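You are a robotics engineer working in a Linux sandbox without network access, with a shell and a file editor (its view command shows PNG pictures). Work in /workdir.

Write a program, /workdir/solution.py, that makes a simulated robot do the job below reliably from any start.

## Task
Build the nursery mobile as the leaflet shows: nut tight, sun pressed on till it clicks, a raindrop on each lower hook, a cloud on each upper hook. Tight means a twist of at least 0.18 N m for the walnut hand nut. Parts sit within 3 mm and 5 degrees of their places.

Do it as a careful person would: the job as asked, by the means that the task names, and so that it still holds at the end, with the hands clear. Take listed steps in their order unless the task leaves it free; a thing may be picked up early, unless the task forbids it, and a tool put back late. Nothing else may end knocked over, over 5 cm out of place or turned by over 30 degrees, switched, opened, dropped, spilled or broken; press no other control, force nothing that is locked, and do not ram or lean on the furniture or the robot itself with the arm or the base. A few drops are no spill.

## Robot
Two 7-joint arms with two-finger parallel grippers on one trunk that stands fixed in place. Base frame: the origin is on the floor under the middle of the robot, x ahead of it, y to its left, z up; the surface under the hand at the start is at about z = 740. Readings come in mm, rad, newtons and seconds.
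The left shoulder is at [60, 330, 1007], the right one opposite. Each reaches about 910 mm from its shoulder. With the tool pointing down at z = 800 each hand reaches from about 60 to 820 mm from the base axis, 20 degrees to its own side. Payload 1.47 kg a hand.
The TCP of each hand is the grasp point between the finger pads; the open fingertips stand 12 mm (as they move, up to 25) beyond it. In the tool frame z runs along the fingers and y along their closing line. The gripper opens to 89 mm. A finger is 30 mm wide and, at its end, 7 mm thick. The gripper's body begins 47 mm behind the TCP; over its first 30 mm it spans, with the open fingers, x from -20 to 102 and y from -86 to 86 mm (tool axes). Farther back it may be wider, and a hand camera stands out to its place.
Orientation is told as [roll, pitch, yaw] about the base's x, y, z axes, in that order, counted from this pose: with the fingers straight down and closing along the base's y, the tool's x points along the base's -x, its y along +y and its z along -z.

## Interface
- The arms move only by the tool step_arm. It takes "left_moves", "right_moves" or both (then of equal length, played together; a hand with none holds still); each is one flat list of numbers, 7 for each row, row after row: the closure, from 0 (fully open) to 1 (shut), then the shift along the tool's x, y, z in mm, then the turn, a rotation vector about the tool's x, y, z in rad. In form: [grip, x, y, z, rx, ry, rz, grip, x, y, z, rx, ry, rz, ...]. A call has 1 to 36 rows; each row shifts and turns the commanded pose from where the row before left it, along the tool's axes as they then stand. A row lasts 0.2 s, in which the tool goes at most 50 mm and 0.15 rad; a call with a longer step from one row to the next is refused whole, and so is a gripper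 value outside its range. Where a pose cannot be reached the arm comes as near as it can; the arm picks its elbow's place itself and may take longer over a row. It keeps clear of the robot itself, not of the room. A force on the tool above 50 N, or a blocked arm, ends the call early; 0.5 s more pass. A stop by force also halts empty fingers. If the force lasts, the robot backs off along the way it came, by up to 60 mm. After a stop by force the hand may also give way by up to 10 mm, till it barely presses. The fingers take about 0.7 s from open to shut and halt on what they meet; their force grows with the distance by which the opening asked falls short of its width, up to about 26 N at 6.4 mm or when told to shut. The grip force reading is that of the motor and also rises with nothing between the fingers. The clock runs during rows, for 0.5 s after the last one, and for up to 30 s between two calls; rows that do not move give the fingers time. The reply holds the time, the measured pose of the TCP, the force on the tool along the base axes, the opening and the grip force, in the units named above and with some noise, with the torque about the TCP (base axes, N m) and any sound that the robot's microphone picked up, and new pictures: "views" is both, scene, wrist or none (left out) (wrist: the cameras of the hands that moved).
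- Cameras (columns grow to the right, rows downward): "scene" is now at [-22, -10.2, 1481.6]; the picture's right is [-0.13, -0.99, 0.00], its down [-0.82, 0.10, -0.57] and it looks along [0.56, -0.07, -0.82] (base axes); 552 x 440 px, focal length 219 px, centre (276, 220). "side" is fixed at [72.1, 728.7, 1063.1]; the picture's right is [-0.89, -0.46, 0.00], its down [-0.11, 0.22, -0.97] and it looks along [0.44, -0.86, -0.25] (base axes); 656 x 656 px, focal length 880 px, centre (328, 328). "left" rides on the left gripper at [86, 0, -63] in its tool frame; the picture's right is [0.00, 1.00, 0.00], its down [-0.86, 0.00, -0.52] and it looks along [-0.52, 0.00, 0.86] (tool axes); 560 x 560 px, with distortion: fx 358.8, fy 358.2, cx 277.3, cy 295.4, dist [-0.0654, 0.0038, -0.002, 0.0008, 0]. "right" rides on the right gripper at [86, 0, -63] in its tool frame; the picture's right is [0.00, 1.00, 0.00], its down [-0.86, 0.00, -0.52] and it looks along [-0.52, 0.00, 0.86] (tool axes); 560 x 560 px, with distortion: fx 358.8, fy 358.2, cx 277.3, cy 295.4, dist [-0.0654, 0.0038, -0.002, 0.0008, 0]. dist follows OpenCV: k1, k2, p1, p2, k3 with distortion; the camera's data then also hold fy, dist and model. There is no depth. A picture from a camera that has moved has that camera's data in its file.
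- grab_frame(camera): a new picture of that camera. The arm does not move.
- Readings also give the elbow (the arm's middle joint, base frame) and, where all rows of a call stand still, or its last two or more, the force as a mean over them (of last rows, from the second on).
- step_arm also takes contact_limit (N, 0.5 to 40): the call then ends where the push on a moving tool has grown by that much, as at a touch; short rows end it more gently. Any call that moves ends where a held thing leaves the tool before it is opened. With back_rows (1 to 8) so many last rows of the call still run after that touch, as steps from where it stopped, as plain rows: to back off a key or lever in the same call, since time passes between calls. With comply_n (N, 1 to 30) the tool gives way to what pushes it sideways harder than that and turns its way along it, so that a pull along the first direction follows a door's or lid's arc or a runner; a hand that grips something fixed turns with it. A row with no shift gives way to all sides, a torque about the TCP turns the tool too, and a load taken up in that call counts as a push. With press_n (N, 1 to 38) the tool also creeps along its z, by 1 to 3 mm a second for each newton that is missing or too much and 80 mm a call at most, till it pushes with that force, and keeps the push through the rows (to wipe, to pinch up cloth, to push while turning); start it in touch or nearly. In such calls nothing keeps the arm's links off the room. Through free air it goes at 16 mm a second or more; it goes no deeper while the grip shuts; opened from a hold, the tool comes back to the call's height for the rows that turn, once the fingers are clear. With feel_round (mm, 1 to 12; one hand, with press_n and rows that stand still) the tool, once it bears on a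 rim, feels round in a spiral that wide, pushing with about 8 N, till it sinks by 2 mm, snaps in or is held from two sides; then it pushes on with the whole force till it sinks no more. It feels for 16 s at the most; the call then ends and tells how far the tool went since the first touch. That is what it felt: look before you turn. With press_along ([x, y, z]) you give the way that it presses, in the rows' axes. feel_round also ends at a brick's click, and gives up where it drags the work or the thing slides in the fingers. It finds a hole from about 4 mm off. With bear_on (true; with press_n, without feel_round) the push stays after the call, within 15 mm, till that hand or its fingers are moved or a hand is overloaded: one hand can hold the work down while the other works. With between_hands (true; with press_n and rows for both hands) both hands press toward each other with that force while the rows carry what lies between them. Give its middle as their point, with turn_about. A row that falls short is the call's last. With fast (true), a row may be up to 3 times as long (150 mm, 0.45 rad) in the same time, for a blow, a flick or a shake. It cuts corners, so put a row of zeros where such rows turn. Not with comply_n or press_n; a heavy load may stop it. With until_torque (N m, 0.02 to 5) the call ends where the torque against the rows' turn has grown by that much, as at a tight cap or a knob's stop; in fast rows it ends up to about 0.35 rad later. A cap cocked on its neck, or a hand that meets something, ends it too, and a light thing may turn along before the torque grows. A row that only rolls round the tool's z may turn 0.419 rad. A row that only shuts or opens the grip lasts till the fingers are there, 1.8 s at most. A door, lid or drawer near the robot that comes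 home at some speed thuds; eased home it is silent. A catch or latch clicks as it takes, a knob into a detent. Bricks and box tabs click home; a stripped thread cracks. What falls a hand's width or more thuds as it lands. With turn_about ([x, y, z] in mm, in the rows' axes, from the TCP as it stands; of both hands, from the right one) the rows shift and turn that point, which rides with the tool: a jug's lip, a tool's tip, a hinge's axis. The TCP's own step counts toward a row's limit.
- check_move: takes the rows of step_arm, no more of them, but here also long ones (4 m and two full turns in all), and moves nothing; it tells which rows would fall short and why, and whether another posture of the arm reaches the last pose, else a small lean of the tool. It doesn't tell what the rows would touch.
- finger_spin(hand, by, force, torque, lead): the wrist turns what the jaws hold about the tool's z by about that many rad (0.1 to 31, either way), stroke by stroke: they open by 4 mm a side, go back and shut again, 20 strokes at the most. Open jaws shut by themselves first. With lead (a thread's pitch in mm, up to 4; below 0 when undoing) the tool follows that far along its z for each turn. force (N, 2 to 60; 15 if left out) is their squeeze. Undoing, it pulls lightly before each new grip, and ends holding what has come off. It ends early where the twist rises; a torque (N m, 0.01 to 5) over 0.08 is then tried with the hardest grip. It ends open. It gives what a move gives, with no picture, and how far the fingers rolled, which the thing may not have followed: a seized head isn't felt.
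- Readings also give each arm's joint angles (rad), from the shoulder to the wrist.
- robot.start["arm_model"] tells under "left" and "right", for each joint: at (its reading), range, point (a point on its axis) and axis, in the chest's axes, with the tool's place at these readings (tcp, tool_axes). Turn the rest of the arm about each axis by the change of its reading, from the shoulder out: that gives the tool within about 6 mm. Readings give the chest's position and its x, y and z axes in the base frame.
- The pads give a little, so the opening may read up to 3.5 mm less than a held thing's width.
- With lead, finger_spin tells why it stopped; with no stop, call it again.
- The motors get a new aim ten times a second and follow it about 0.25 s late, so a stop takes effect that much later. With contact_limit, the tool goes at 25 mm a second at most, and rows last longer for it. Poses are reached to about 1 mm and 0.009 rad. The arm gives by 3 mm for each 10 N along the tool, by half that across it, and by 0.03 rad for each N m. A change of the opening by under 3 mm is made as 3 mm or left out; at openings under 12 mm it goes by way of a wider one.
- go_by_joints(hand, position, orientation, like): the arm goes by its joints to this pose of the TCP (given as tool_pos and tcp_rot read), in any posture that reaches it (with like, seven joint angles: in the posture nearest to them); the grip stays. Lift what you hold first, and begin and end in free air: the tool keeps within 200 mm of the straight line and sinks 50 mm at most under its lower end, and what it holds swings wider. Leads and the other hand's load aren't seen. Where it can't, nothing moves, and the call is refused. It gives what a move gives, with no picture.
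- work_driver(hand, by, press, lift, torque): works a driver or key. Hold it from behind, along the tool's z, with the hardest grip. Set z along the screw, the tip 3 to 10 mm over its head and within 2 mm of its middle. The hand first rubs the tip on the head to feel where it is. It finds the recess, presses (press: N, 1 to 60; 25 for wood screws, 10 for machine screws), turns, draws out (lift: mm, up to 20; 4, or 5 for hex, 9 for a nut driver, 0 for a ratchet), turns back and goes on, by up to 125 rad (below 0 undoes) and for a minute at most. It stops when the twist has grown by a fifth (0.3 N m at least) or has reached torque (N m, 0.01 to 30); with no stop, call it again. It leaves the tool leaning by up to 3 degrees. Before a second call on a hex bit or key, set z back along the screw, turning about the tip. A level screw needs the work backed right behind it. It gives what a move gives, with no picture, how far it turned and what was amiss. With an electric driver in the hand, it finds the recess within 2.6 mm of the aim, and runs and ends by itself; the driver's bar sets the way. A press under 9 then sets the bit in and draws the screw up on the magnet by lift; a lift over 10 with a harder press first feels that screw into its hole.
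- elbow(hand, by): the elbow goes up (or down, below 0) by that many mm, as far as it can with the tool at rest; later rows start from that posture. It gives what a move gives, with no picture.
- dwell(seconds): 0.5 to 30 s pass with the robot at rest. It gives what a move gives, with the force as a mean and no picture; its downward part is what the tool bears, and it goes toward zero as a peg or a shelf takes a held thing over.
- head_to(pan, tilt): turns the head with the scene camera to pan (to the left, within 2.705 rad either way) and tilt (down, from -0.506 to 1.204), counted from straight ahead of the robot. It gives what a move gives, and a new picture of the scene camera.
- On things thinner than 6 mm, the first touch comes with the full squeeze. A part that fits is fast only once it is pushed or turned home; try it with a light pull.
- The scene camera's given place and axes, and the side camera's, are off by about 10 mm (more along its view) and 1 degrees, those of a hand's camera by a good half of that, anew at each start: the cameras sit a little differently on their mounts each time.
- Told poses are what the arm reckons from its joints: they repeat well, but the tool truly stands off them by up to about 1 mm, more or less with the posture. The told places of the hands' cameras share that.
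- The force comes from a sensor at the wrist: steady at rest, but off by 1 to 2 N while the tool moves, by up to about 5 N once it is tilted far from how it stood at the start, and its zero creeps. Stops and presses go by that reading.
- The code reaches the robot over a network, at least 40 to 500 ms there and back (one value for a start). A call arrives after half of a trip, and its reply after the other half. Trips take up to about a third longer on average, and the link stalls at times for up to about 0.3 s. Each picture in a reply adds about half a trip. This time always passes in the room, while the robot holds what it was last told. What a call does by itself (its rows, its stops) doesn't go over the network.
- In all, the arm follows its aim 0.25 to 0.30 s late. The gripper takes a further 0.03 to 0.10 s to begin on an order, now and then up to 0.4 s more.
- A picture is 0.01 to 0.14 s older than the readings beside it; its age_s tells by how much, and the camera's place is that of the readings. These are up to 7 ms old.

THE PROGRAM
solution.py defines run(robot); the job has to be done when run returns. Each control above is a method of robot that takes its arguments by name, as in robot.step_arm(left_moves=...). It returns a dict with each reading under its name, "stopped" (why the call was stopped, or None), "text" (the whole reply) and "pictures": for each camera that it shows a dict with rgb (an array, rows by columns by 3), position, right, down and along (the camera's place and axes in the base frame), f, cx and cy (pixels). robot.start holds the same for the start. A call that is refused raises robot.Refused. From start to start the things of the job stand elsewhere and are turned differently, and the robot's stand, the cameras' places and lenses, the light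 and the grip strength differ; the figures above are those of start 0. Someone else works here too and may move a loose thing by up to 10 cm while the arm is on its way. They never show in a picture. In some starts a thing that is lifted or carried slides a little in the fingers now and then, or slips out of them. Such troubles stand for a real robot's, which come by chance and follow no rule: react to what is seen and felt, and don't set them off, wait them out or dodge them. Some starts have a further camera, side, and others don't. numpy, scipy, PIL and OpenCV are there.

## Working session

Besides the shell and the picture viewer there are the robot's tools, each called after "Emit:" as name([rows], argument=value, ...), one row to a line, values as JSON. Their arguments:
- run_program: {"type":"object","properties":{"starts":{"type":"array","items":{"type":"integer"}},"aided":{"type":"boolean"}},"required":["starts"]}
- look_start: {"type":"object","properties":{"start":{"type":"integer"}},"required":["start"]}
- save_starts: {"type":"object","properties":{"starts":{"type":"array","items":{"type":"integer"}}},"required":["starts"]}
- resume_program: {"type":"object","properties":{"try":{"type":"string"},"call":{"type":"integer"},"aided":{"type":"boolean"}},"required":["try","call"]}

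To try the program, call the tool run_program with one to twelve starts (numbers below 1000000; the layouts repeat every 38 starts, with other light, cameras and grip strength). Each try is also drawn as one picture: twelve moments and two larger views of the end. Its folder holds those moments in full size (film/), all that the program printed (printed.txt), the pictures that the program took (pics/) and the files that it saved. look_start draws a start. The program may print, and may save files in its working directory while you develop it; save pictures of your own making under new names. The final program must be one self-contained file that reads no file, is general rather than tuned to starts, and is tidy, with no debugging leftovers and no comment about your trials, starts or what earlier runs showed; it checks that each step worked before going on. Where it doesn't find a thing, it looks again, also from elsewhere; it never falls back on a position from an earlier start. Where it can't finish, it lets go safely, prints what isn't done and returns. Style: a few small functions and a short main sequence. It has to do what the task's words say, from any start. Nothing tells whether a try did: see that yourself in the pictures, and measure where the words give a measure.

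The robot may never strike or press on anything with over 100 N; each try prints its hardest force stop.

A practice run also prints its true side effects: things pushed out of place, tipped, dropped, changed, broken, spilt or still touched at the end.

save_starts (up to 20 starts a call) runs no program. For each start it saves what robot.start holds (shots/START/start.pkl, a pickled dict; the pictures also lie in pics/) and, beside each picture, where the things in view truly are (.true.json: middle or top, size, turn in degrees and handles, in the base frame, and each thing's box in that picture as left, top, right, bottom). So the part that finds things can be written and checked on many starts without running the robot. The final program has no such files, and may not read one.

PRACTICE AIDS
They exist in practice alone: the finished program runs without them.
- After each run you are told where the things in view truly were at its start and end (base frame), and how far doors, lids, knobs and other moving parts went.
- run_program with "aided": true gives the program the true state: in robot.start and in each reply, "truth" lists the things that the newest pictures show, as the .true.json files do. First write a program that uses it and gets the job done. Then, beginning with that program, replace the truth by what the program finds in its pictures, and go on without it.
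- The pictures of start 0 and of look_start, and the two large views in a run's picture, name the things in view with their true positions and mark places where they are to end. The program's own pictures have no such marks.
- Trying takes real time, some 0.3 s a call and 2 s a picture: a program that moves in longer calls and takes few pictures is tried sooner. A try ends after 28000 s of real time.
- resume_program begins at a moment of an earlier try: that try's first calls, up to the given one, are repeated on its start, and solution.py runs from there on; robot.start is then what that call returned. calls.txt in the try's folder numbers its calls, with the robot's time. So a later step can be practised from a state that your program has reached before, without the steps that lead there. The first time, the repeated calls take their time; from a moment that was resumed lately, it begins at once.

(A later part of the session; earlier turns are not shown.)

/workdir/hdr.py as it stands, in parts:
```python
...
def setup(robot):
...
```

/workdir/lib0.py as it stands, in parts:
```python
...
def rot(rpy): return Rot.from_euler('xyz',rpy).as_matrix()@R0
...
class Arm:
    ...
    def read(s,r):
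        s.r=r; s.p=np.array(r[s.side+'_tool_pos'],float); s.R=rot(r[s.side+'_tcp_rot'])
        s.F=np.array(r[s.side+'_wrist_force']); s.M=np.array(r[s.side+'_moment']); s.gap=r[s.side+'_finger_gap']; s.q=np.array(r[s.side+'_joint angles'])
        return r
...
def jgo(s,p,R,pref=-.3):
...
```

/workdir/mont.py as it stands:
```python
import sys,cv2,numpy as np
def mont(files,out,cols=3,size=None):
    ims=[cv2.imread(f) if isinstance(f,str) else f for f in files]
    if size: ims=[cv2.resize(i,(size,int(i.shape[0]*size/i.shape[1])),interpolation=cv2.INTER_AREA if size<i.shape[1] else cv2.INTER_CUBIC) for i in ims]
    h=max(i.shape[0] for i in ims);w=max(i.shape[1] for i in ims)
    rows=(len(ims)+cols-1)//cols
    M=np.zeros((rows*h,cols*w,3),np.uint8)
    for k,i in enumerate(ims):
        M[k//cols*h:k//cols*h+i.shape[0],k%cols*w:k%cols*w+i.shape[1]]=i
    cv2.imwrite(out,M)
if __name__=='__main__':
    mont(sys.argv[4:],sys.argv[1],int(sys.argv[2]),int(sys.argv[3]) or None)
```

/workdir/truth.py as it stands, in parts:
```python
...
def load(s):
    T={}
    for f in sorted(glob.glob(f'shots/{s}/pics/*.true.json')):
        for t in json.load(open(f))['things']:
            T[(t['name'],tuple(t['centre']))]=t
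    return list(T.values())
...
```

```bash
cd /workdir; cut -c1-200 runs/014_start0/printed.txt; tail -2 runs/014_start0/calls.txt;  cat > show.py <<'E'
import glob,cv2,pickle,sys
from mont import mont
d=glob.glob(f'runs/{sys.argv[1]}*')[0]
L=pickle.load(open(d+'/log.pkl','rb')); ims=[]
for l in L:
    im=cv2.resize(l['pic']['rgb'][120:560,60:500,::-1],(320,320),interpolation=cv2.INTER_AREA); cv2.putText(im,l['tag'],(5,20),0,.7,(0,0,255),2); ims.append(im)
F=sorted(glob.glob(d+'/pics/*_side.png'))[-int(sys.argv[2]):]
ims+=[cv2.resize(cv2.imread(f)[180:400,230:450],(320,320),interpolation=cv2.INTER_CUBIC) for f in F]
mont(ims,'v/a.png',6)
E
python show.py 014 12
```

```text
jgo [ 350  330 1100] [-0.8 -0.1  0. ] [-0.2  -0.64  0.13  2.21  0.08  1.56  3.03] [-0.03 -0.    0.02  0.    0.01  0.    0.  ] 418.5 None
jgo [ 589 -122 1030] [ 0.7  0.2 -0.3] [ 0.37  0.32 -0.    1.45 -0.    1.37  2.22] [ 0.01  0.   -0.01 -0.    0.01  0.   -0.  ] 422.2 None
sun high 425.9 p [ 589.1 -122.9  850.6] rot [0.0, 0.004, 1.298] F [ 0.  -1.   0.2] M [ 0.16 -0.02  0.02] gap 59.8 0.1 []
STOP stopped in row 19 (right hand): the force on the tool changed by as much as was asked; the commanded pose now lies on the row's line, as far along as the tool got
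sun pre 431.3 p [ 589.9 -122.   784.3] rot [-0.007, 0.003, 1.306] F [ 0.  -0.8  0. ] M [0.13 0.   0.02] gap 59.8 0.0 []
sun shut 433.6 p [ 589.8 -122.   784.4] rot [-0.007, 0.003, 1.306] F [ 0.2 -0.9  0.3] M [0.15 0.02 0.02] gap 39.2 1.1 []
STOP stopped in row 4 (right hand): the held thing left the tool; the commanded pose is now the measured one
sun above 439.1 p [ 462.4   -9.7 1000.6] rot [0.002, -0.002, 1.3] F [ 0.2 -0.8  0.2] M [0.13 0.02 0.01] gap 38.8 0.0 []
touch 441.8 p [462.3  -9.6 980.8] rot [0.002, 0.0, 1.3] F [-0.1 -0.9  0.2] M [ 0.16 -0.01  0.01] gap 38.8 0.0 []
bottom 943.4
open 444.2 p [462.4  -9.6 980.9] rot [0.002, 0.0, 1.3] F [ 0.  -0.9  0.1] M [0.16 0.   0.02] gap 59.8 0.2 []
touch top 450.9 p [461.7  -9.8 994. ] rot [0.002, 0.0, 1.3] F [ 0.1 -0.9  0.1] M [0.15 0.01 0.01] gap 0.0 20.9 []
top 970.0
press 452.6 p [461.9  -9.6 983.7] rot [0.002, -0.002, 1.3] F [ 0.  -0.9  0.2] M [ 0.14 -0.01  0.02] gap 0.0 21.3 []
top 959.7
press 454.2 p [462.5  -9.3 982.6] rot [-0.003, -0.007, 1.3] F [-0.6 -1.3  8.7] M [0.14 0.02 0.03] gap 0.0 20.2 []
top 958.6
press 455.9 p [463.1  -9.  982.8] rot [-0.006, -0.011, 1.3] F [-0.9 -1.5 12.8] M [0.15 0.04 0.05] gap 0.0 20.0 []
top 958.8
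press 457.5 p [463.2  -8.2 982.7] rot [-0.007, -0.014, 1.3] F [-0.9 -2.1 16.7] M [0.17 0.08 0.05] gap 0.0 19.9 []
top 958.7
press 459.2 p [463.6  -8.  982.8] rot [-0.008, -0.017, 1.302] F [-1.2 -2.1 20.6] M [0.15 0.09 0.07] gap 0.0 20.1 []
top 958.8
press 460.8 p [464.6  -7.  982.7] rot [-0.012, -0.021, 1.302] F [-1.7 -2.2 25.8] M [0.12 0.08 0.06] gap 0.0 20.2 []
top 958.7
press 462.4 p [465.4  -6.6 982.6] rot [-0.014, -0.024, 1.302] F [-1.8 -2.3 29.8] M [0.13 0.11 0.09] gap 0.0 20.0 []
top 958.6
t_elbow: [132.9, -276.2, 1290.9]
right joints allow a turn about the tool's z of: [0.524, -5.585]
chest position: [-0.6, 0.1, 1007.0]
chest axes: [[1.0, 0.0, 0.0005], [0.0, 1.0, 0.0], [-0.0005, 0.0, 1.0]]
head pan, tilt: [-0.127, 0.97]
hardest press of base, trunk or arm so far: 47 N
stops so far: 2
jgo [ 446. -250. 1033.] [0.3 0.2 0. ] [ 0.05 -0.36 -0.    2.25  0.31  1.2   1.7 ] [-0.01  0.    0.01 -0.    0.    0.   -0.  ] 465.6 None
eye pre 472.5 p [ 447.  -249.8  813. ] rot [0.002, -0.3, 1.379] F [ 0.2 -0.7  0. ] M [0.12 0.03 0.04] gap 36.0 0.1 []
eye shut 474.9 p [ 447.1 -250.   813.1] rot [0.004, -0.307, 1.377] F [ 0.  -0.7  0.1] M [ 0.1  -0.01  0.03] gap 17.5 1.8 []
eye up 477.6 p [ 445.9 -249.3 1013.2] rot [0.004, -0.307, 1.377] F [ 0.1 -0.7  0.1] M [0.1  0.01 0.02] gap 17.5 1.6 []
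eye later 499.3 p [ 446.  -249.3 1013.2] rot [0.004, -0.307, 1.377] F [-0.1 -0.7  0. ] M [ 0.1  -0.01  0.01] gap 17.5 2.0 []
jgo [ 452. -153. 1015.] [ 0.2  1.2 -0.1] [ 0.29 -0.25 -0.    2.21  0.32  1.1   1.8 ] [-0.    0.01  0.01 -0.01 -0.    0.    0.  ] 500.5 None
at hook 503.9 p [ 453.  -135.5  878.4] rot [-0.001, -0.297, 1.494] F [ 0.1 -1.   0.1] M [0.16 0.   0.02] gap 17.5 1.7 []
on hook 510.1 p [455.7 -94.  862.1] rot [-0.002, -0.297, 1.502] F [ 0.3 -0.9  0.1] M [0.14 0.03 0.05] gap 17.5 2.3 []
let go 512.4 p [455.7 -94.  862.1] rot [-0.002, -0.297, 1.502] F [ 0.2 -0.6  0.2] M [0.1  0.02 0.04] gap 33.9 0.1 []
jgo [ 354. -168. 1024.] [ 0.1  0.  -0.2] [ 0.58 -0.72 -0.    2.58 -0.15  1.02 -2.62] [ 0.02  0.   -0.02 -0.   -0.02  0.    0.02] 521.3 None
eye pre 527.8 p [ 354.3 -168.8  804.3] rot [0.002, -0.299, 0.122] F [ 0.2 -0.7  0.5] M [0.12 0.04 0.06] gap 37.1 0.1 []
eye shut 530.0 p [ 354.2 -168.8  804.4] rot [0.002, -0.299, 0.122] F [ 0.  -1.1  1.2] M [0.17 0.   0.06] gap 17.8 1.4 []
eye up 532.8 p [ 353.4 -167.6 1004.2] rot [0.003, -0.302, 0.122] F [ 0.2 -0.8  0.3] M [0.13 0.04 0.06] gap 17.8 1.2 []
jgo [ 370.  -90. 1073.] [-0.1  0.4 -0.2] [ 0.96 -0.56 -0.24  2.32 -0.15  1.06 -3.03] [ 0.03 -0.   -0.02 -0.   -0.02  0.   -0.02] 534.3 None
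at hook 537.6 p [383.3 -77.9 936.6] rot [0.0, -0.299, 0.716] F [ 0.2 -1.   0.3] M [0.16 0.04 0.06] gap 17.8 1.4 []
on hook 543.1 p [414.8 -50.8 920.3] rot [0.005, -0.305, 0.714] F [ 0.1 -0.9  0.3] M [0.14 0.02 0.05] gap 17.8 1.2 []
let go 545.4 p [414.8 -50.7 920.3] rot [0.005, -0.305, 0.714] F [ 0.2 -0.9  0.3] M [0.15 0.03 0.07] gap 33.6 0.1 []
241 547.9 s step_arm
242 548.0 s grab_frame
```

View /workdir/v/a.png

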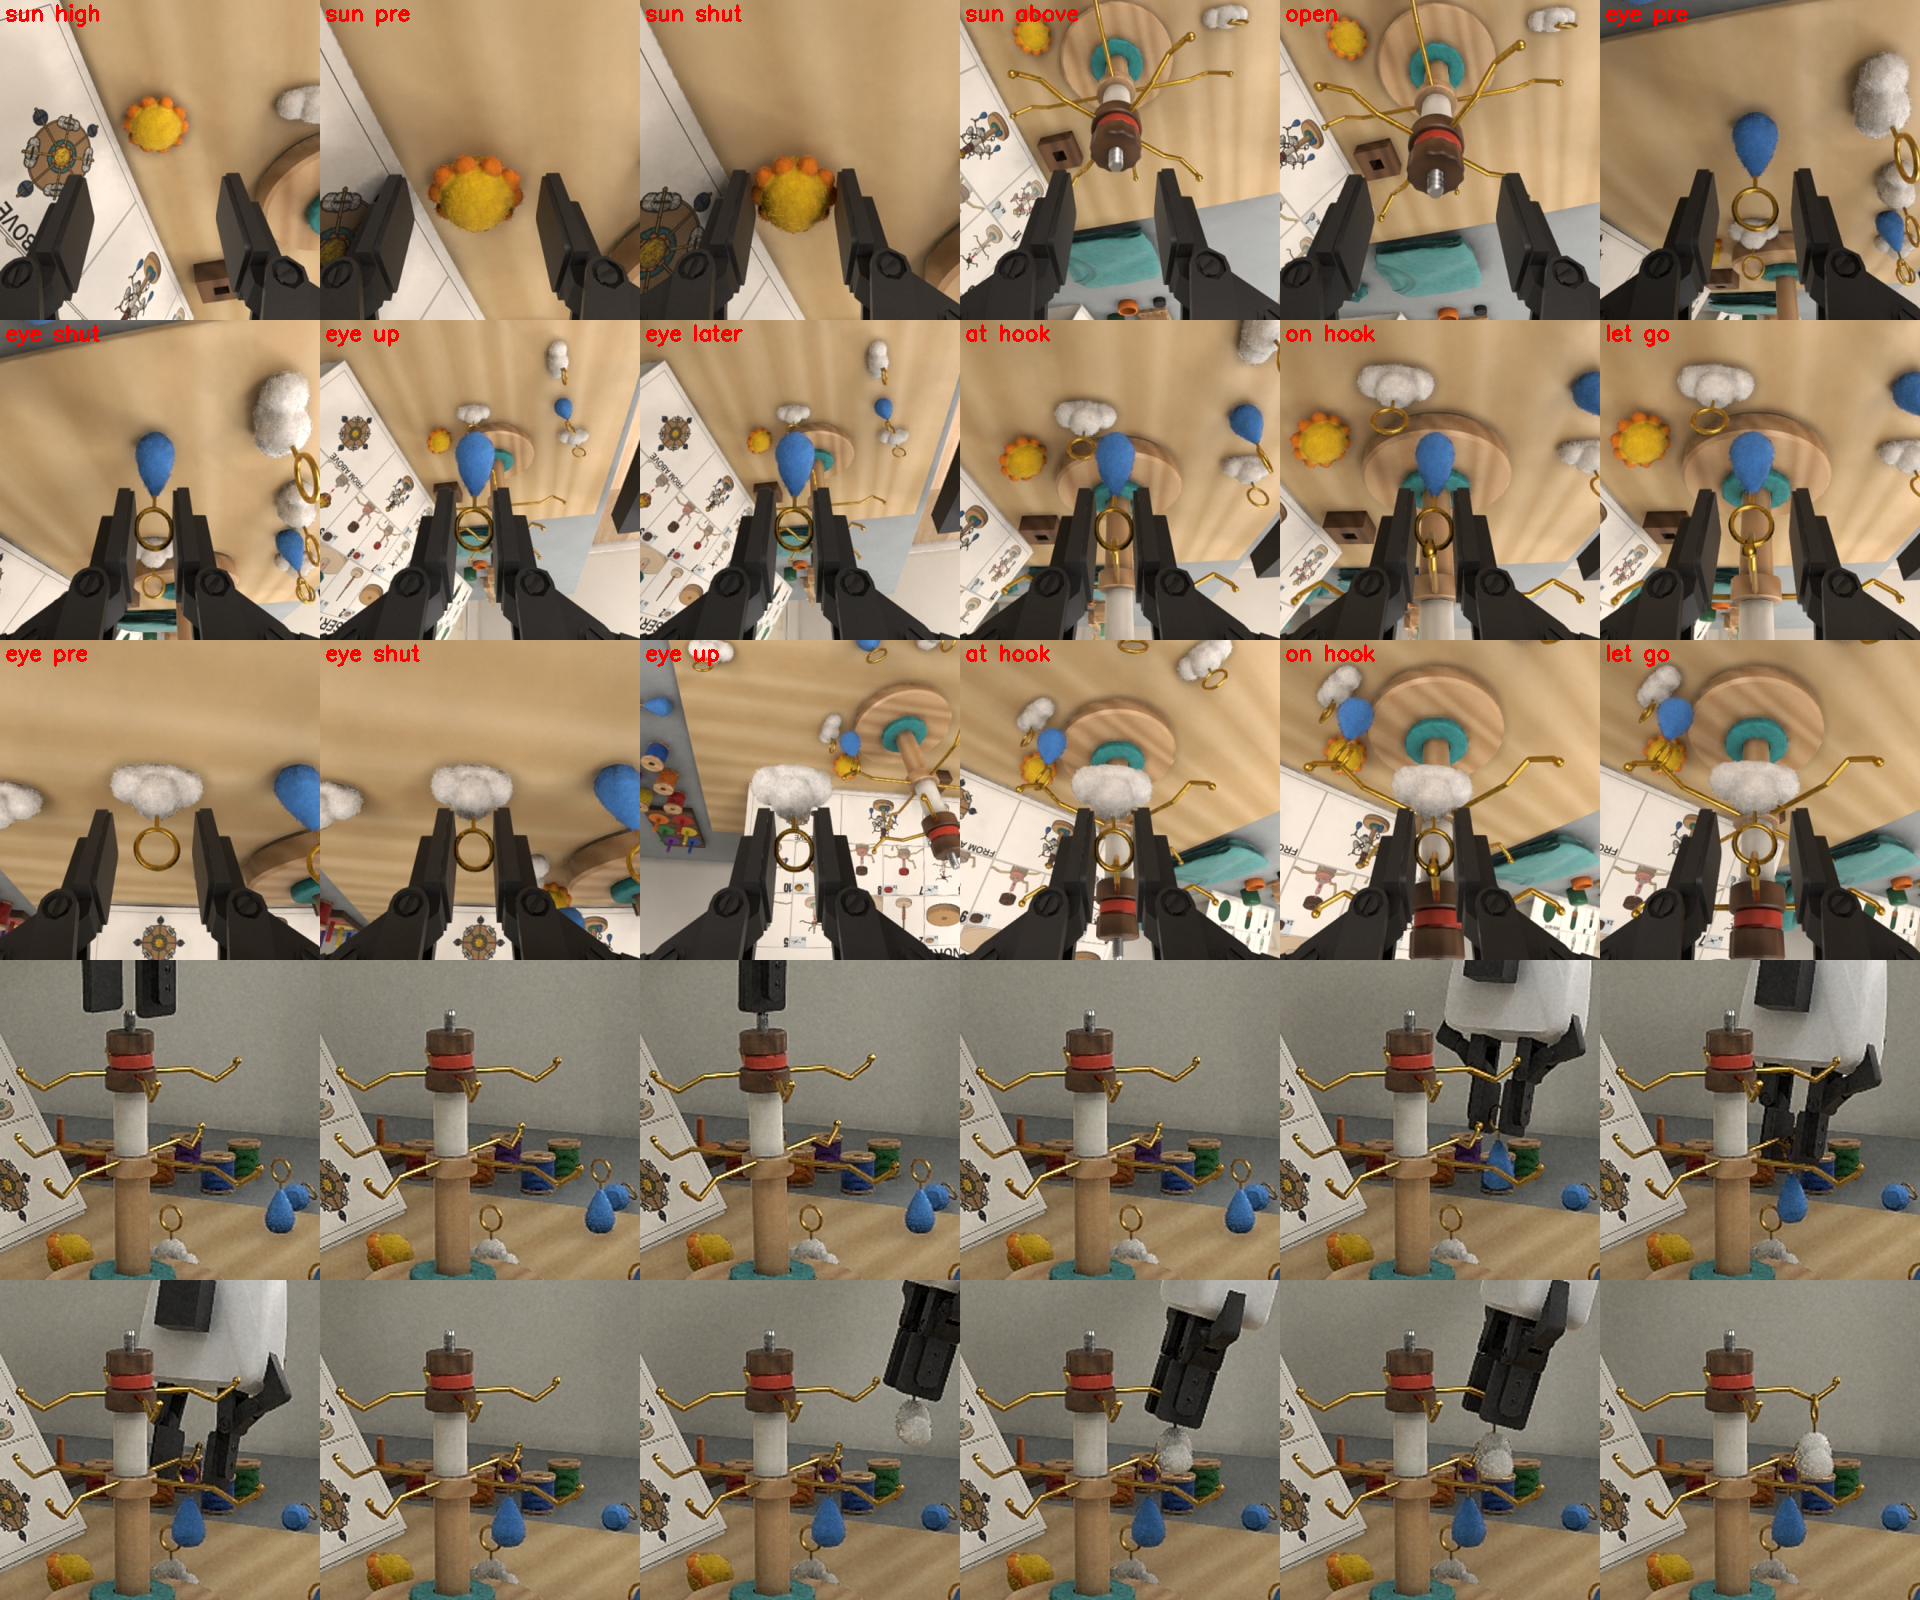

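```bash
cd /workdir
cat > solution.py <<'E'
import os,sys,pickle
def run(robot):
    sys.path.insert(0,'/workdir')
    from hdr import setup,rot,np,Rot
    L,R,say,snap,side,G=setup(robot)
    bx,by,ya=462,-9.7,np.radians(-4)
    L.grip=1; R.grip=G(44); L.jgo([350,330,1100],rot([0,0,0]),0)
    Rv=rot([0,0,1.3]); R.jgo([589,-122,1030],Rv,0); R.set(G(60)); R.go([589,-122,790],Rv)
    for z in (786,784,782,780):
        R.go([589,-122,z],Rv); R.set(R.grip,2); say(R,'probe')
        if abs(R.F[2])>3: break
    side()
    R.go([589,-122,830],Rv); Rv=rot([0,0,0.35]); R.go([589,-122,1000]); 
    Rv=rot([0,-.3,0.9]); t=np.array([589,-122,762])-Rv@[0,0,12]
    R.jgo(t+[0,0,220],Rv,0); R.set(G(56)); R.go(t+[0,0,50],Rv); R.go(t,Rv,step=4,contact_limit=3); snap(R,'sun pre')
    R.set(G(37)); snap(R,'sun shut'); off=R.p-[589,-122,747]; b=np.array([bx,by,0])+off
    R.go(t+[0,0,260]); R.go(b+[0,0,1000],Rv); R.go(b+[0,0,963],Rv); snap(R,'sun above')
    R.go(b+[0,0,944],step=1.5,contact_limit=2); say(R,'touch'); print('bottom',R.p-off); side()
    R.set(G(56)); snap(R,'open'); R.go(b+[0,0,1010],Rv); R.set(1); side(); Rv=rot([0,0,.9]); R.go([bx,by,1030],Rv)
    R.go([bx,by,995],step=2,contact_limit=2); say(R,'touch top'); print('top',R.p[2]-24)
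    for n in (5,8,12,16,20,25,30):
        R.set(1,5,press_n=n); say(R,'press'); print('top',R.p[2]-24)
        if 'click' in R.r['text']: break
    print(R.r['text'][-100:],[k for k in R.r if not k.startswith(('left','right'))])
    side(); R.go([bx,by,1050]); side()
E
```

```text
(no output)
```

Emit:
resume_program(try="012_start0", call=163)

```text
start 0: the program ran to its end; ended at 476 s after 45 calls; force stops 0; side effects: none; picture: runs/015_start0/film.png
truly, at the start (base frame, mm): mobile post middle [578.0, 99.0, 852.0], turned -91.0 degrees; teal felt ring middle [566.0, 240.0, 752.0], turned -91.0 degrees; large hook cross middle [385.0, 184.0, 756.0], turned -91.0 degrees; white spacer sleeve middle [340.0, 24.0, 769.0], turned 79.0 degrees; small hook cross middle [530.0, -210.0, 756.0], turned -91.0 degrees; red spacer ring middle [282.0, 45.0, 752.0], turned -136.0 degrees; blue felt raindrop middle [348.0, -89.0, 779.0], turned 128.0 degrees; white felt cloud middle [356.0, -166.0, 774.0], turned -91.0 degrees; blue felt raindrop middle [468.0, -357.0, 750.0], turned 177.0 degrees; white felt cloud middle [380.0, -257.0, 774.0], turned -91.0 degrees; blue felt raindrop middle [445.0, -245.0, 779.0], turned -19.0 degrees; white felt cloud middle [329.0, -21.0, 774.0], turned -9.0 degrees; blue felt raindrop middle [341.0, -345.0, 772.0], turned 81.0 degrees; white felt cloud middle [478.0, -104.0, 774.0], turned 171.0 degrees; walnut hand nut middle [405.0, -108.0, 754.0], turned 173.0 degrees; yellow felt sun middle [587.0, -121.0, 762.0], turned -91.0 degrees
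truly, at the end (base frame, mm): mobile post middle [462.0, -10.0, 854.0], turned -94.0 degrees; teal felt ring middle [462.0, -9.0, 776.0], turned -91.0 degrees; large hook cross middle [462.0, -10.0, 858.0], turned -94.0 degrees; white spacer sleeve middle [462.0, -9.0, 885.0], turned 75.0 degrees; small hook cross middle [462.0, -9.0, 915.0], turned -94.0 degrees; red spacer ring middle [461.0, -10.0, 926.0], turned -140.0 degrees; blue felt raindrop middle [350.0, -90.0, 779.0], turned 128.0 degrees; white felt cloud middle [358.0, -167.0, 774.0], turned -91.0 degrees; blue felt raindrop middle [468.0, -357.0, 750.0], turned 177.0 degrees; white felt cloud middle [382.0, -258.0, 774.0], turned -91.0 degrees; blue felt raindrop middle [447.0, -246.0, 779.0], turned -19.0 degrees; white felt cloud middle [331.0, -22.0, 774.0], turned -9.0 degrees; blue felt raindrop middle [341.0, -345.0, 772.0], turned 81.0 degrees; white felt cloud middle [480.0, -105.0, 774.0], turned 171.0 degrees; walnut hand nut middle [462.0, -10.0, 938.0], turned 150.0 degrees; yellow felt sun middle [524.0, -164.0, 764.0], turned 143.0 degrees
go [ 587. -125.  993.] [ 1.  -0.2 -0.5] [ 0.32  0.12 -0.    1.9   0.21  0.88  2.44] [ 0.05  0.01 -0.05 -0.01  0.01  0.01 -0.01] 436.6 None
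STOP stopped in row 13 (right hand): the force on the tool changed by as much as was asked; the commanded pose now lies on the row's line, as far along as the tool got
sun pre 443.7 p [ 587.5 -124.8  776.2] rot [0.001, -0.302, 0.9] F [-0.4 -0.8  0.4] M [0.12 0.02 0.04] gap 56.0 0.0 []
sun shut 445.8 p [ 587.5 -124.9  776.5] rot [0.002, -0.302, 0.892] F [ 0. -1.  1.] M [0.14 0.03 0.05] gap 37.4 1.4 []
sun above 451.2 p [460.9 -12.4 992.5] rot [-0.004, -0.302, 0.898] F [ 0.  -0.5  0. ] M [0.1  0.   0.04] gap 37.4 1.4 []
STOP stopped in row 6 (right hand): the force on the tool changed by as much as was asked; the commanded pose now lies on the row's line, as far along as the tool got
touch 453.1 p [461.  -12.2 986.9] rot [-0.004, -0.302, 0.898] F [ 0.  -0.8  0.1] M [ 0.12 -0.01  0.03] gap 37.4 1.0 ["stopped in row 6 (right hand): the force on the tool changed by as much as was asked; the commanded pose now lies on the row's line, as far along as t"]
bottom [462.5  -9.3 957.4]
open 455.3 p [461.1 -12.2 987.2] rot [-0.004, -0.302, 0.898] F [ 0.3 -1.1  0.2] M [0.16 0.02 0.05] gap 55.6 0.1 []
touch top 463.3 p [462.8  -9.9 996. ] rot [0.0, 0.004, 0.897] F [ 0.1 -0.7  0.1] M [0.13 0.02 0.02] gap 0.0 14.1 []
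top 972.0
press 464.9 p [462.6 -10.  984.5] rot [0.0, 0.004, 0.897] F [ 0.3 -0.7  0.1] M [0.13 0.04 0.03] gap 0.0 14.7 []
top 960.5
press 466.5 p [463.1  -9.1 982.9] rot [-0.002, -0.003, 0.897] F [-0.4 -1.3  8.5] M [0.16 0.05 0.02] gap 0.0 20.0 []
top 958.9
press 468.2 p [463.6  -8.9 982.9] rot [-0.002, -0.008, 0.897] F [-0.6 -1.4 12.6] M [0.15 0.1  0.04] gap 0.0 20.2 []
top 958.9
press 469.9 p [463.9  -8.1 982.8] rot [-0.003, -0.012, 0.897] F [-0.9 -2.  16.6] M [0.15 0.08 0.05] gap 0.0 20.0 []
top 958.8
press 471.5 p [464.6  -7.9 982.6] rot [-0.003, -0.016, 0.899] F [-1.2 -1.8 20.5] M [0.14 0.1  0.07] gap 0.0 19.5 []
top 958.6
press 473.1 p [465.6  -7.  982.7] rot [-0.005, -0.021, 0.899] F [-1.8 -2.  25.7] M [0.11 0.09 0.08] gap 0.0 19.9 []
top 958.7
press 474.9 p [465.9  -6.9 982.7] rot [-0.007, -0.024, 0.899] F [-1.7 -2.2 29.8] M [0.15 0.16 0.08] gap 0.0 20.3 []
top 958.7
.0]]
head pan, tilt: [-0.127, 0.97]
hardest press of base, trunk or arm so far: 47 N
stops so far: 2 ['stopped', 'text', 'time', 'chest position', 'chest axes', 'head pan, tilt', 'hardest press of base, trunk or arm so far', 'stops so far', 'pictures']
```

```bash
cd /workdir; cut -c1-300 runs/015_start0/printed.txt; python show.py 015 5
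```

```text
jgo [ 350  330 1100] [-0.5  0.5 -0.5] [-0.2  -0.64  0.13  2.21  0.08  1.56  3.03] [-0.02 -0.01  0.01  0.01  0.01 -0.    0.  ] 418.4 None
jgo [ 589 -122 1030] [ 0.7  0.6 -0.1] [ 0.37  0.32 -0.    1.45 -0.    1.37  2.22] [ 0.01  0.   -0.01 -0.    0.01  0.   -0.  ] 422.1 None
probe 427.0 p [ 589.1 -121.5  786.2] rot [-0.002, 0.0, 1.3] F [ 0.2 -0.8  0.1] M [0.14 0.01 0.02] gap 59.8 0.0 []
probe 428.8 p [ 589.1 -122.5  784.2] rot [-0.002, 0.0, 1.3] F [ 0. -1.  0.] M [0.17 0.   0.02] gap 59.8 0.1 []
probe 430.7 p [ 588.7 -121.7  782.3] rot [-0.003, 0.0, 1.3] F [-1.  -0.9  1.9] M [ 0.12 -0.06  0.  ] gap 59.8 0.1 []
probe 432.6 p [ 588.9 -121.5  780.9] rot [0.002, 0.0, 1.3] F [-1.6 -1.   3.4] M [ 0.1  -0.08  0.  ] gap 59.8 0.1 []
jgo [ 587. -125.  993.] [ 1.  -0.2 -0.5] [ 0.32  0.12 -0.    1.9   0.21  0.88  2.44] [ 0.05  0.01 -0.05 -0.01  0.01  0.01 -0.01] 436.6 None
STOP stopped in row 13 (right hand): the force on the tool changed by as much as was asked; the commanded pose now lies on the row's line, as far along as the tool got
sun pre 443.7 p [ 587.5 -124.8  776.2] rot [0.001, -0.302, 0.9] F [-0.4 -0.8  0.4] M [0.12 0.02 0.04] gap 56.0 0.0 []
sun shut 445.8 p [ 587.5 -124.9  776.5] rot [0.002, -0.302, 0.892] F [ 0. -1.  1.] M [0.14 0.03 0.05] gap 37.4 1.4 []
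sun above 451.2 p [460.9 -12.4 992.5] rot [-0.004, -0.302, 0.898] F [ 0.  -0.5  0. ] M [0.1  0.   0.04] gap 37.4 1.4 []
STOP stopped in row 6 (right hand): the force on the tool changed by as much as was asked; the commanded pose now lies on the row's line, as far along as the tool got
touch 453.1 p [461.  -12.2 986.9] rot [-0.004, -0.302, 0.898] F [ 0.  -0.8  0.1] M [ 0.12 -0.01  0.03] gap 37.4 1.0 ["stopped in row 6 (right hand): the force on the tool changed by as much as was asked; the commanded pose now lies on the row's line, as far along as t"]
bottom [462.5  -9.3 957.4]
open 455.3 p [461.1 -12.2 987.2] rot [-0.004, -0.302, 0.898] F [ 0.3 -1.1  0.2] M [0.16 0.02 0.05] gap 55.6 0.1 []
touch top 463.3 p [462.8  -9.9 996. ] rot [0.0, 0.004, 0.897] F [ 0.1 -0.7  0.1] M [0.13 0.02 0.02] gap 0.0 14.1 []
top 972.0
press 464.9 p [462.6 -10.  984.5] rot [0.0, 0.004, 0.897] F [ 0.3 -0.7  0.1] M [0.13 0.04 0.03] gap 0.0 14.7 []
top 960.5
press 466.5 p [463.1  -9.1 982.9] rot [-0.002, -0.003, 0.897] F [-0.4 -1.3  8.5] M [0.16 0.05 0.02] gap 0.0 20.0 []
top 958.9
press 468.2 p [463.6  -8.9 982.9] rot [-0.002, -0.008, 0.897] F [-0.6 -1.4 12.6] M [0.15 0.1  0.04] gap 0.0 20.2 []
top 958.9
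press 469.9 p [463.9  -8.1 982.8] rot [-0.003, -0.012, 0.897] F [-0.9 -2.  16.6] M [0.15 0.08 0.05] gap 0.0 20.0 []
top 958.8
press 471.5 p [464.6  -7.9 982.6] rot [-0.003, -0.016, 0.899] F [-1.2 -1.8 20.5] M [0.14 0.1  0.07] gap 0.0 19.5 []
top 958.6
press 473.1 p [465.6  -7.  982.7] rot [-0.005, -0.021, 0.899] F [-1.8 -2.  25.7] M [0.11 0.09 0.08] gap 0.0 19.9 []
top 958.7
press 474.9 p [465.9  -6.9 982.7] rot [-0.007, -0.024, 0.899] F [-1.7 -2.2 29.8] M [0.15 0.16 0.08] gap 0.0 20.3 []
top 958.7
.0]]
head pan, tilt: [-0.127, 0.97]
hardest press of base, trunk or arm so far: 47 N
stops so far: 2 ['stopped', 'text', 'time', 'chest position', 'chest axes', 'head pan, tilt', 'hardest press of base, trunk or arm so far', 'stops so far', 'pictures']
```

View /workdir/v/a.png

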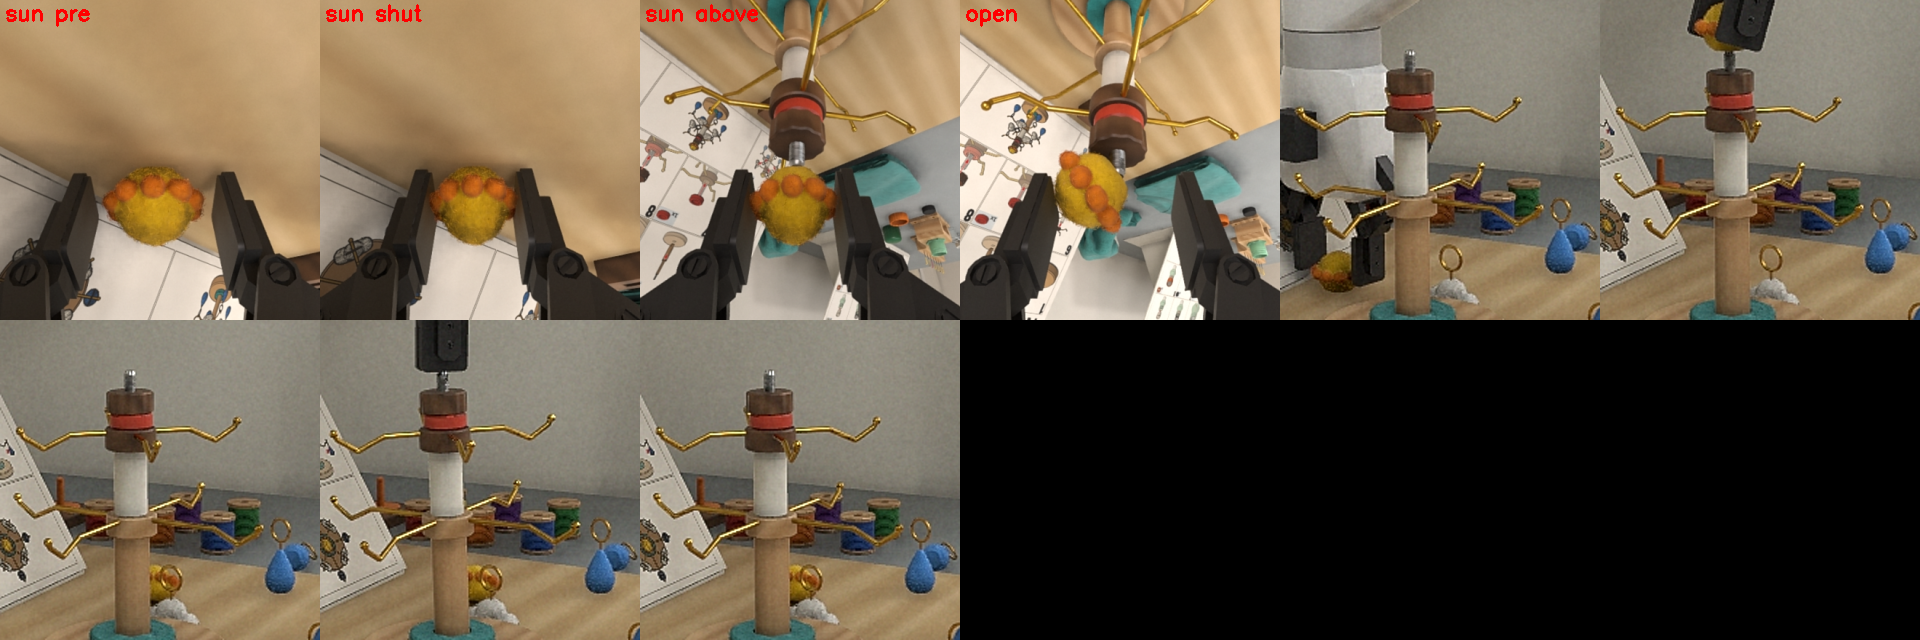

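```bash
cd /workdir
cat > solution.py <<'E'
import os,sys,pickle
def run(robot):
    sys.path.insert(0,'/workdir')
    from hdr import setup,rot,np,Rot
    L,R,say,snap,side,G=setup(robot)
    bx,by,ya=462,-9.7,np.radians(-4)
    L.grip=1; R.grip=G(44); L.jgo([350,330,1100],rot([0,0,0.4]),0); R.jgo([330,-330,1150],rot([0,0,-1.5]),0)
    Rv=rot([0,0,0]); L.jgo([589,-122,1000],Rv,0); L.set(G(56)); L.go([589,-122,850],Rv); snap(L,'sun high'); L.go([589,-122,775],Rv,step=4,contact_limit=3); snap(L,'sun pre')
    for g in (46,43,40,37):
        L.set(G(g),2); say(L,'grip')
    snap(L,'shut'); off=L.p-[589,-122,747]; b=np.array([bx,by,0])+off
    L.go([589,-122,1010],step=20); L.go(b+[0,0,985],Rv,step=20); L.go(b+[0,0,963],Rv); snap(L,'sun above'); side()
    for dx,dy in ((0,0),(1.5,0),(-1.5,0),(0,1.5),(0,-1.5),(1.5,1.5),(-1.5,1.5),(1.5,-1.5),(-1.5,-1.5)):
        L.go(b+[dx,dy,961],Rv); L.go(b+[dx,dy,945],step=1,contact_limit=1.2); print(dx,dy,'bottom',L.p-off,L.F,L.r['left_grasp_force'])
        if (L.p-off)[2]<955.5: break
    snap(L,'end'); side()
E
```

```text
(no output)
```

Emit:
resume_program(try="012_start0", call=163)

```text
start 0: the program ran to its end; ended at 452 s after 22 calls; force stops 0; side effects: none; picture: runs/016_start0/film.png
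truly, at the start (base frame, mm): mobile post middle [578.0, 99.0, 852.0], turned -91.0 degrees; teal felt ring middle [566.0, 240.0, 752.0], turned -91.0 degrees; large hook cross middle [385.0, 184.0, 756.0], turned -91.0 degrees; white spacer sleeve middle [340.0, 24.0, 769.0], turned 79.0 degrees; small hook cross middle [530.0, -210.0, 756.0], turned -91.0 degrees; red spacer ring middle [282.0, 45.0, 752.0], turned -136.0 degrees; blue felt raindrop middle [348.0, -89.0, 779.0], turned 128.0 degrees; white felt cloud middle [356.0, -166.0, 774.0], turned -91.0 degrees; blue felt raindrop middle [468.0, -357.0, 750.0], turned 177.0 degrees; white felt cloud middle [380.0, -257.0, 774.0], turned -91.0 degrees; blue felt raindrop middle [445.0, -245.0, 779.0], turned -19.0 degrees; white felt cloud middle [329.0, -21.0, 774.0], turned -9.0 degrees; blue felt raindrop middle [341.0, -345.0, 772.0], turned 81.0 degrees; white felt cloud middle [478.0, -104.0, 774.0], turned 171.0 degrees; walnut hand nut middle [405.0, -108.0, 754.0], turned 173.0 degrees; yellow felt sun middle [587.0, -121.0, 762.0], turned -91.0 degrees
truly, at the end (base frame, mm): mobile post middle [530.0, -37.0, 854.0], turned -176.0 degrees; teal felt ring middle [530.0, -37.0, 776.0], turned -178.0 degrees; large hook cross middle [529.0, -37.0, 858.0], turned -176.0 degrees; white spacer sleeve middle [530.0, -37.0, 885.0], turned -8.0 degrees; small hook cross middle [530.0, -37.0, 915.0], turned 179.0 degrees; red spacer ring middle [529.0, -36.0, 926.0], turned 134.0 degrees; blue felt raindrop middle [350.0, -90.0, 779.0], turned 128.0 degrees; white felt cloud middle [358.0, -167.0, 774.0], turned -91.0 degrees; blue felt raindrop middle [468.0, -357.0, 750.0], turned 177.0 degrees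; white felt cloud middle [382.0, -258.0, 774.0], turned -91.0 degrees; blue felt raindrop middle [447.0, -246.0, 779.0], turned -19.0 degrees; white felt cloud middle [331.0, -22.0, 774.0], turned -9.0 degrees; blue felt raindrop middle [341.0, -345.0, 772.0], turned 81.0 degrees; white felt cloud middle [478.0, -112.0, 774.0], turned -178.0 degrees; walnut hand nut middle [530.0, -37.0, 938.0], turned 67.0 degrees; yellow felt sun middle [589.0, -122.0, 762.0], turned -91.0 degrees
jgo [ 350  330 1100] [ 0.1  0.3 -0.5] [ 0.01 -0.63 -0.    2.22 -0.    1.55 -2.74] [ 0.02 -0.   -0.01  0.   -0.01 -0.    0.01] 421.5 None
jgo [ 330 -330 1150] [ 0.1  0.1 -0.9] [ 0.01 -0.65 -0.    2.08 -0.    1.71 -1.64] [ 0.01 -0.   -0.01  0.   -0.   -0.    0.01] 423.9 None
REFUSED [589, -122, 1000] it found no way there; nothing moved
sun high 429.6 p [ 593.9 -122.4  865.4] rot [-0.002, -0.001, -0.002] F [ 5.  -0.1 18.7] M [ 0.52  0.43 -0.2 ] gap 57.7 2.6 []
STOP stopped in row 3 (left hand): the force on the tool changed by as much as was asked; the commanded pose now lies on the row's line, as far along as the tool got
sun pre 431.9 p [ 595.4 -123.6  867.8] rot [-0.004, -0.009, -0.002] F [1.1 1.4 5.1] M [ 0.09  0.17 -0.1 ] gap 56.7 1.3 []
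grip 433.1 p [ 595.8 -123.3  867.9] rot [-0.007, -0.01, -0.003] F [1.1 1.1 4.5] M [ 0.11  0.16 -0.08] gap 46.5 1.7 []
grip 434.2 p [ 595.7 -123.5  867.6] rot [-0.007, -0.004, -0.005] F [1.1 1.6 4.9] M [ 0.01  0.14 -0.1 ] gap 43.8 1.2 []
grip 435.2 p [ 595.7 -123.8  867.6] rot [-0.005, -0.009, -0.004] F [1.2 0.9 5.3] M [ 0.12  0.16 -0.09] gap 40.2 1.3 []
grip 436.2 p [ 595.9 -123.5  867.7] rot [-0.008, -0.01, -0.005] F [0.8 1.3 4.9] M [ 0.05  0.11 -0.09] gap 38.1 1.0 []
shut 437.3 p [ 595.9 -123.5  867.7] rot [-0.008, -0.01, -0.005] F [1. 1. 5.] M [ 0.08  0.15 -0.09] gap 38.1 0.7 []
sun above 444.9 p [ 468.8  -11.3 1083.3] rot [0.004, 0.004, -0.002] F [ 0.6 -0.3  0.2] M [0.03 0.11 0.  ] gap 37.1 0.1 []
0 0 bottom [462.2  -9.5 944.3] [0.6 0.1 0.2] 0.1
end 452.0 p [ 469.1  -11.  1065. ] rot [-0.002, 0.0, 0.004] F [0.6 0.2 0.3] M [-0.03  0.09 -0.01] gap 37.1 0.0 []
```

```bash
cd /workdir; cut -c1-170 runs/016_start0/printed.txt | grep -v STOP; tail -1 runs/016_start0/calls.txt; python show.py 016 2
```

```text
jgo [ 350  330 1100] [ 0.1  0.3 -0.5] [ 0.01 -0.63 -0.    2.22 -0.    1.55 -2.74] [ 0.02 -0.   -0.01  0.   -0.01 -0.    0.01] 421.5 None
jgo [ 330 -330 1150] [ 0.1  0.1 -0.9] [ 0.01 -0.65 -0.    2.08 -0.    1.71 -1.64] [ 0.01 -0.   -0.01  0.   -0.   -0.    0.01] 423.9 None
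REFUSED [589, -122, 1000] it found no way there; nothing moved
sun high 429.6 p [ 593.9 -122.4  865.4] rot [-0.002, -0.001, -0.002] F [ 5.  -0.1 18.7] M [ 0.52  0.43 -0.2 ] gap 57.7 2.6 []
sun pre 431.9 p [ 595.4 -123.6  867.8] rot [-0.004, -0.009, -0.002] F [1.1 1.4 5.1] M [ 0.09  0.17 -0.1 ] gap 56.7 1.3 []
grip 433.1 p [ 595.8 -123.3  867.9] rot [-0.007, -0.01, -0.003] F [1.1 1.1 4.5] M [ 0.11  0.16 -0.08] gap 46.5 1.7 []
grip 434.2 p [ 595.7 -123.5  867.6] rot [-0.007, -0.004, -0.005] F [1.1 1.6 4.9] M [ 0.01  0.14 -0.1 ] gap 43.8 1.2 []
grip 435.2 p [ 595.7 -123.8  867.6] rot [-0.005, -0.009, -0.004] F [1.2 0.9 5.3] M [ 0.12  0.16 -0.09] gap 40.2 1.3 []
grip 436.2 p [ 595.9 -123.5  867.7] rot [-0.008, -0.01, -0.005] F [0.8 1.3 4.9] M [ 0.05  0.11 -0.09] gap 38.1 1.0 []
shut 437.3 p [ 595.9 -123.5  867.7] rot [-0.008, -0.01, -0.005] F [1. 1. 5.] M [ 0.08  0.15 -0.09] gap 38.1 0.7 []
sun above 444.9 p [ 468.8  -11.3 1083.3] rot [0.004, 0.004, -0.002] F [ 0.6 -0.3  0.2] M [0.03 0.11 0.  ] gap 37.1 0.1 []
0 0 bottom [462.2  -9.5 944.3] [0.6 0.1 0.2] 0.1
end 452.0 p [ 469.1  -11.  1065. ] rot [-0.002, 0.0, 0.004] F [0.6 0.2 0.3] M [-0.03  0.09 -0.01] gap 37.1 0.0 []
184 452.2 s grab_frame
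```

View /workdir/v/a.png

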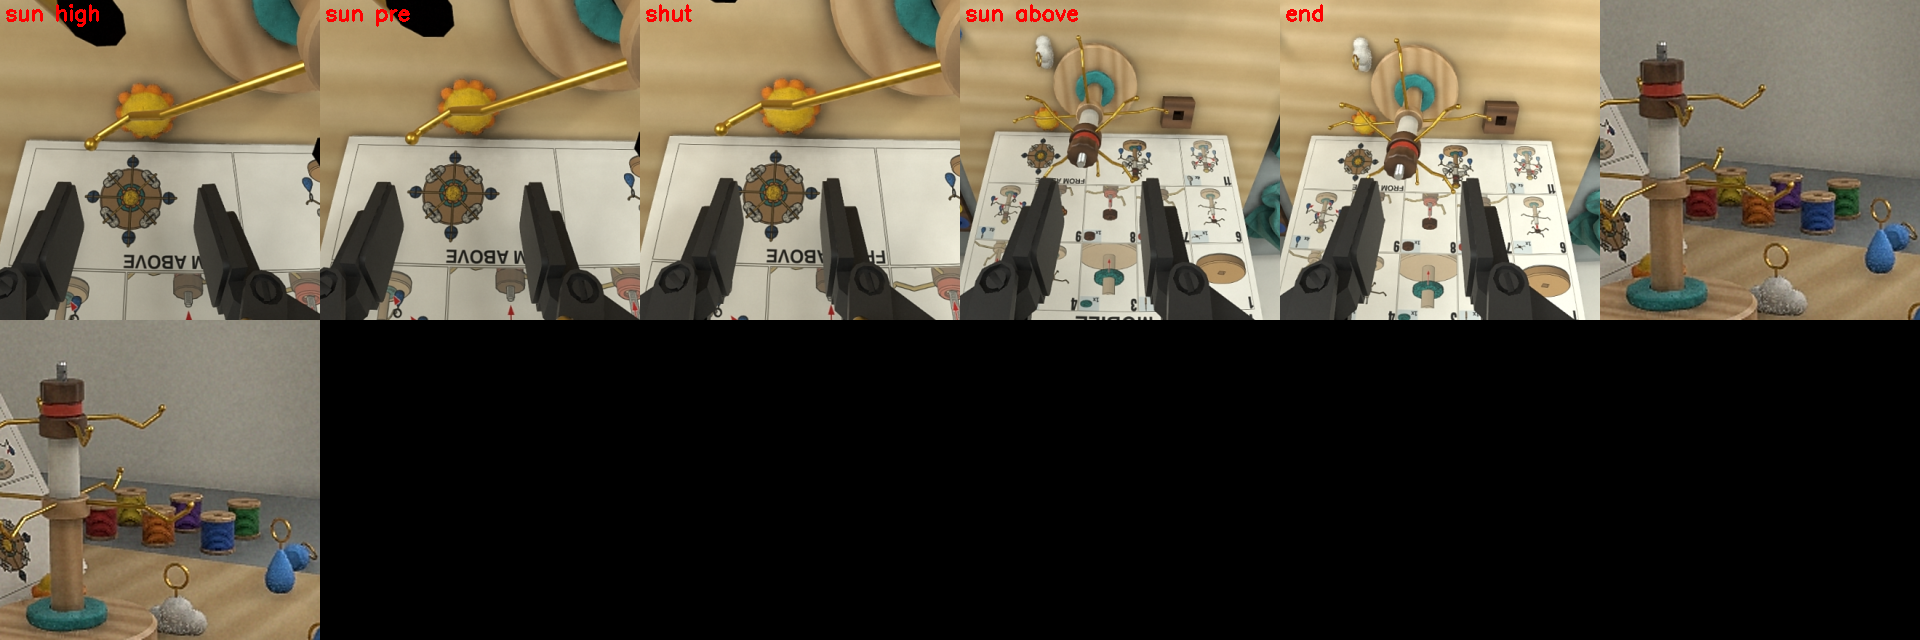

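```bash
cd /workdir; sed -i 's/print(.REFUSED.,p,e); return/print("REFUSED",p,e); raise/' lib0.py; python - <<'E'
s=open('solution.py').read()
s=s.replace("R.jgo([330,-330,1150],rot([0,0,-1.5]),0)","L=R").replace("Rv=rot([0,0,0]); L.jgo([589,-122,1000]","Rv=rot([0,0,-.4]); L.jgo([589,-122,1030]").replace("'left_grasp","'right_grasp")
open('solution.py','w').write(s)
E
```

```text
(no output)
```

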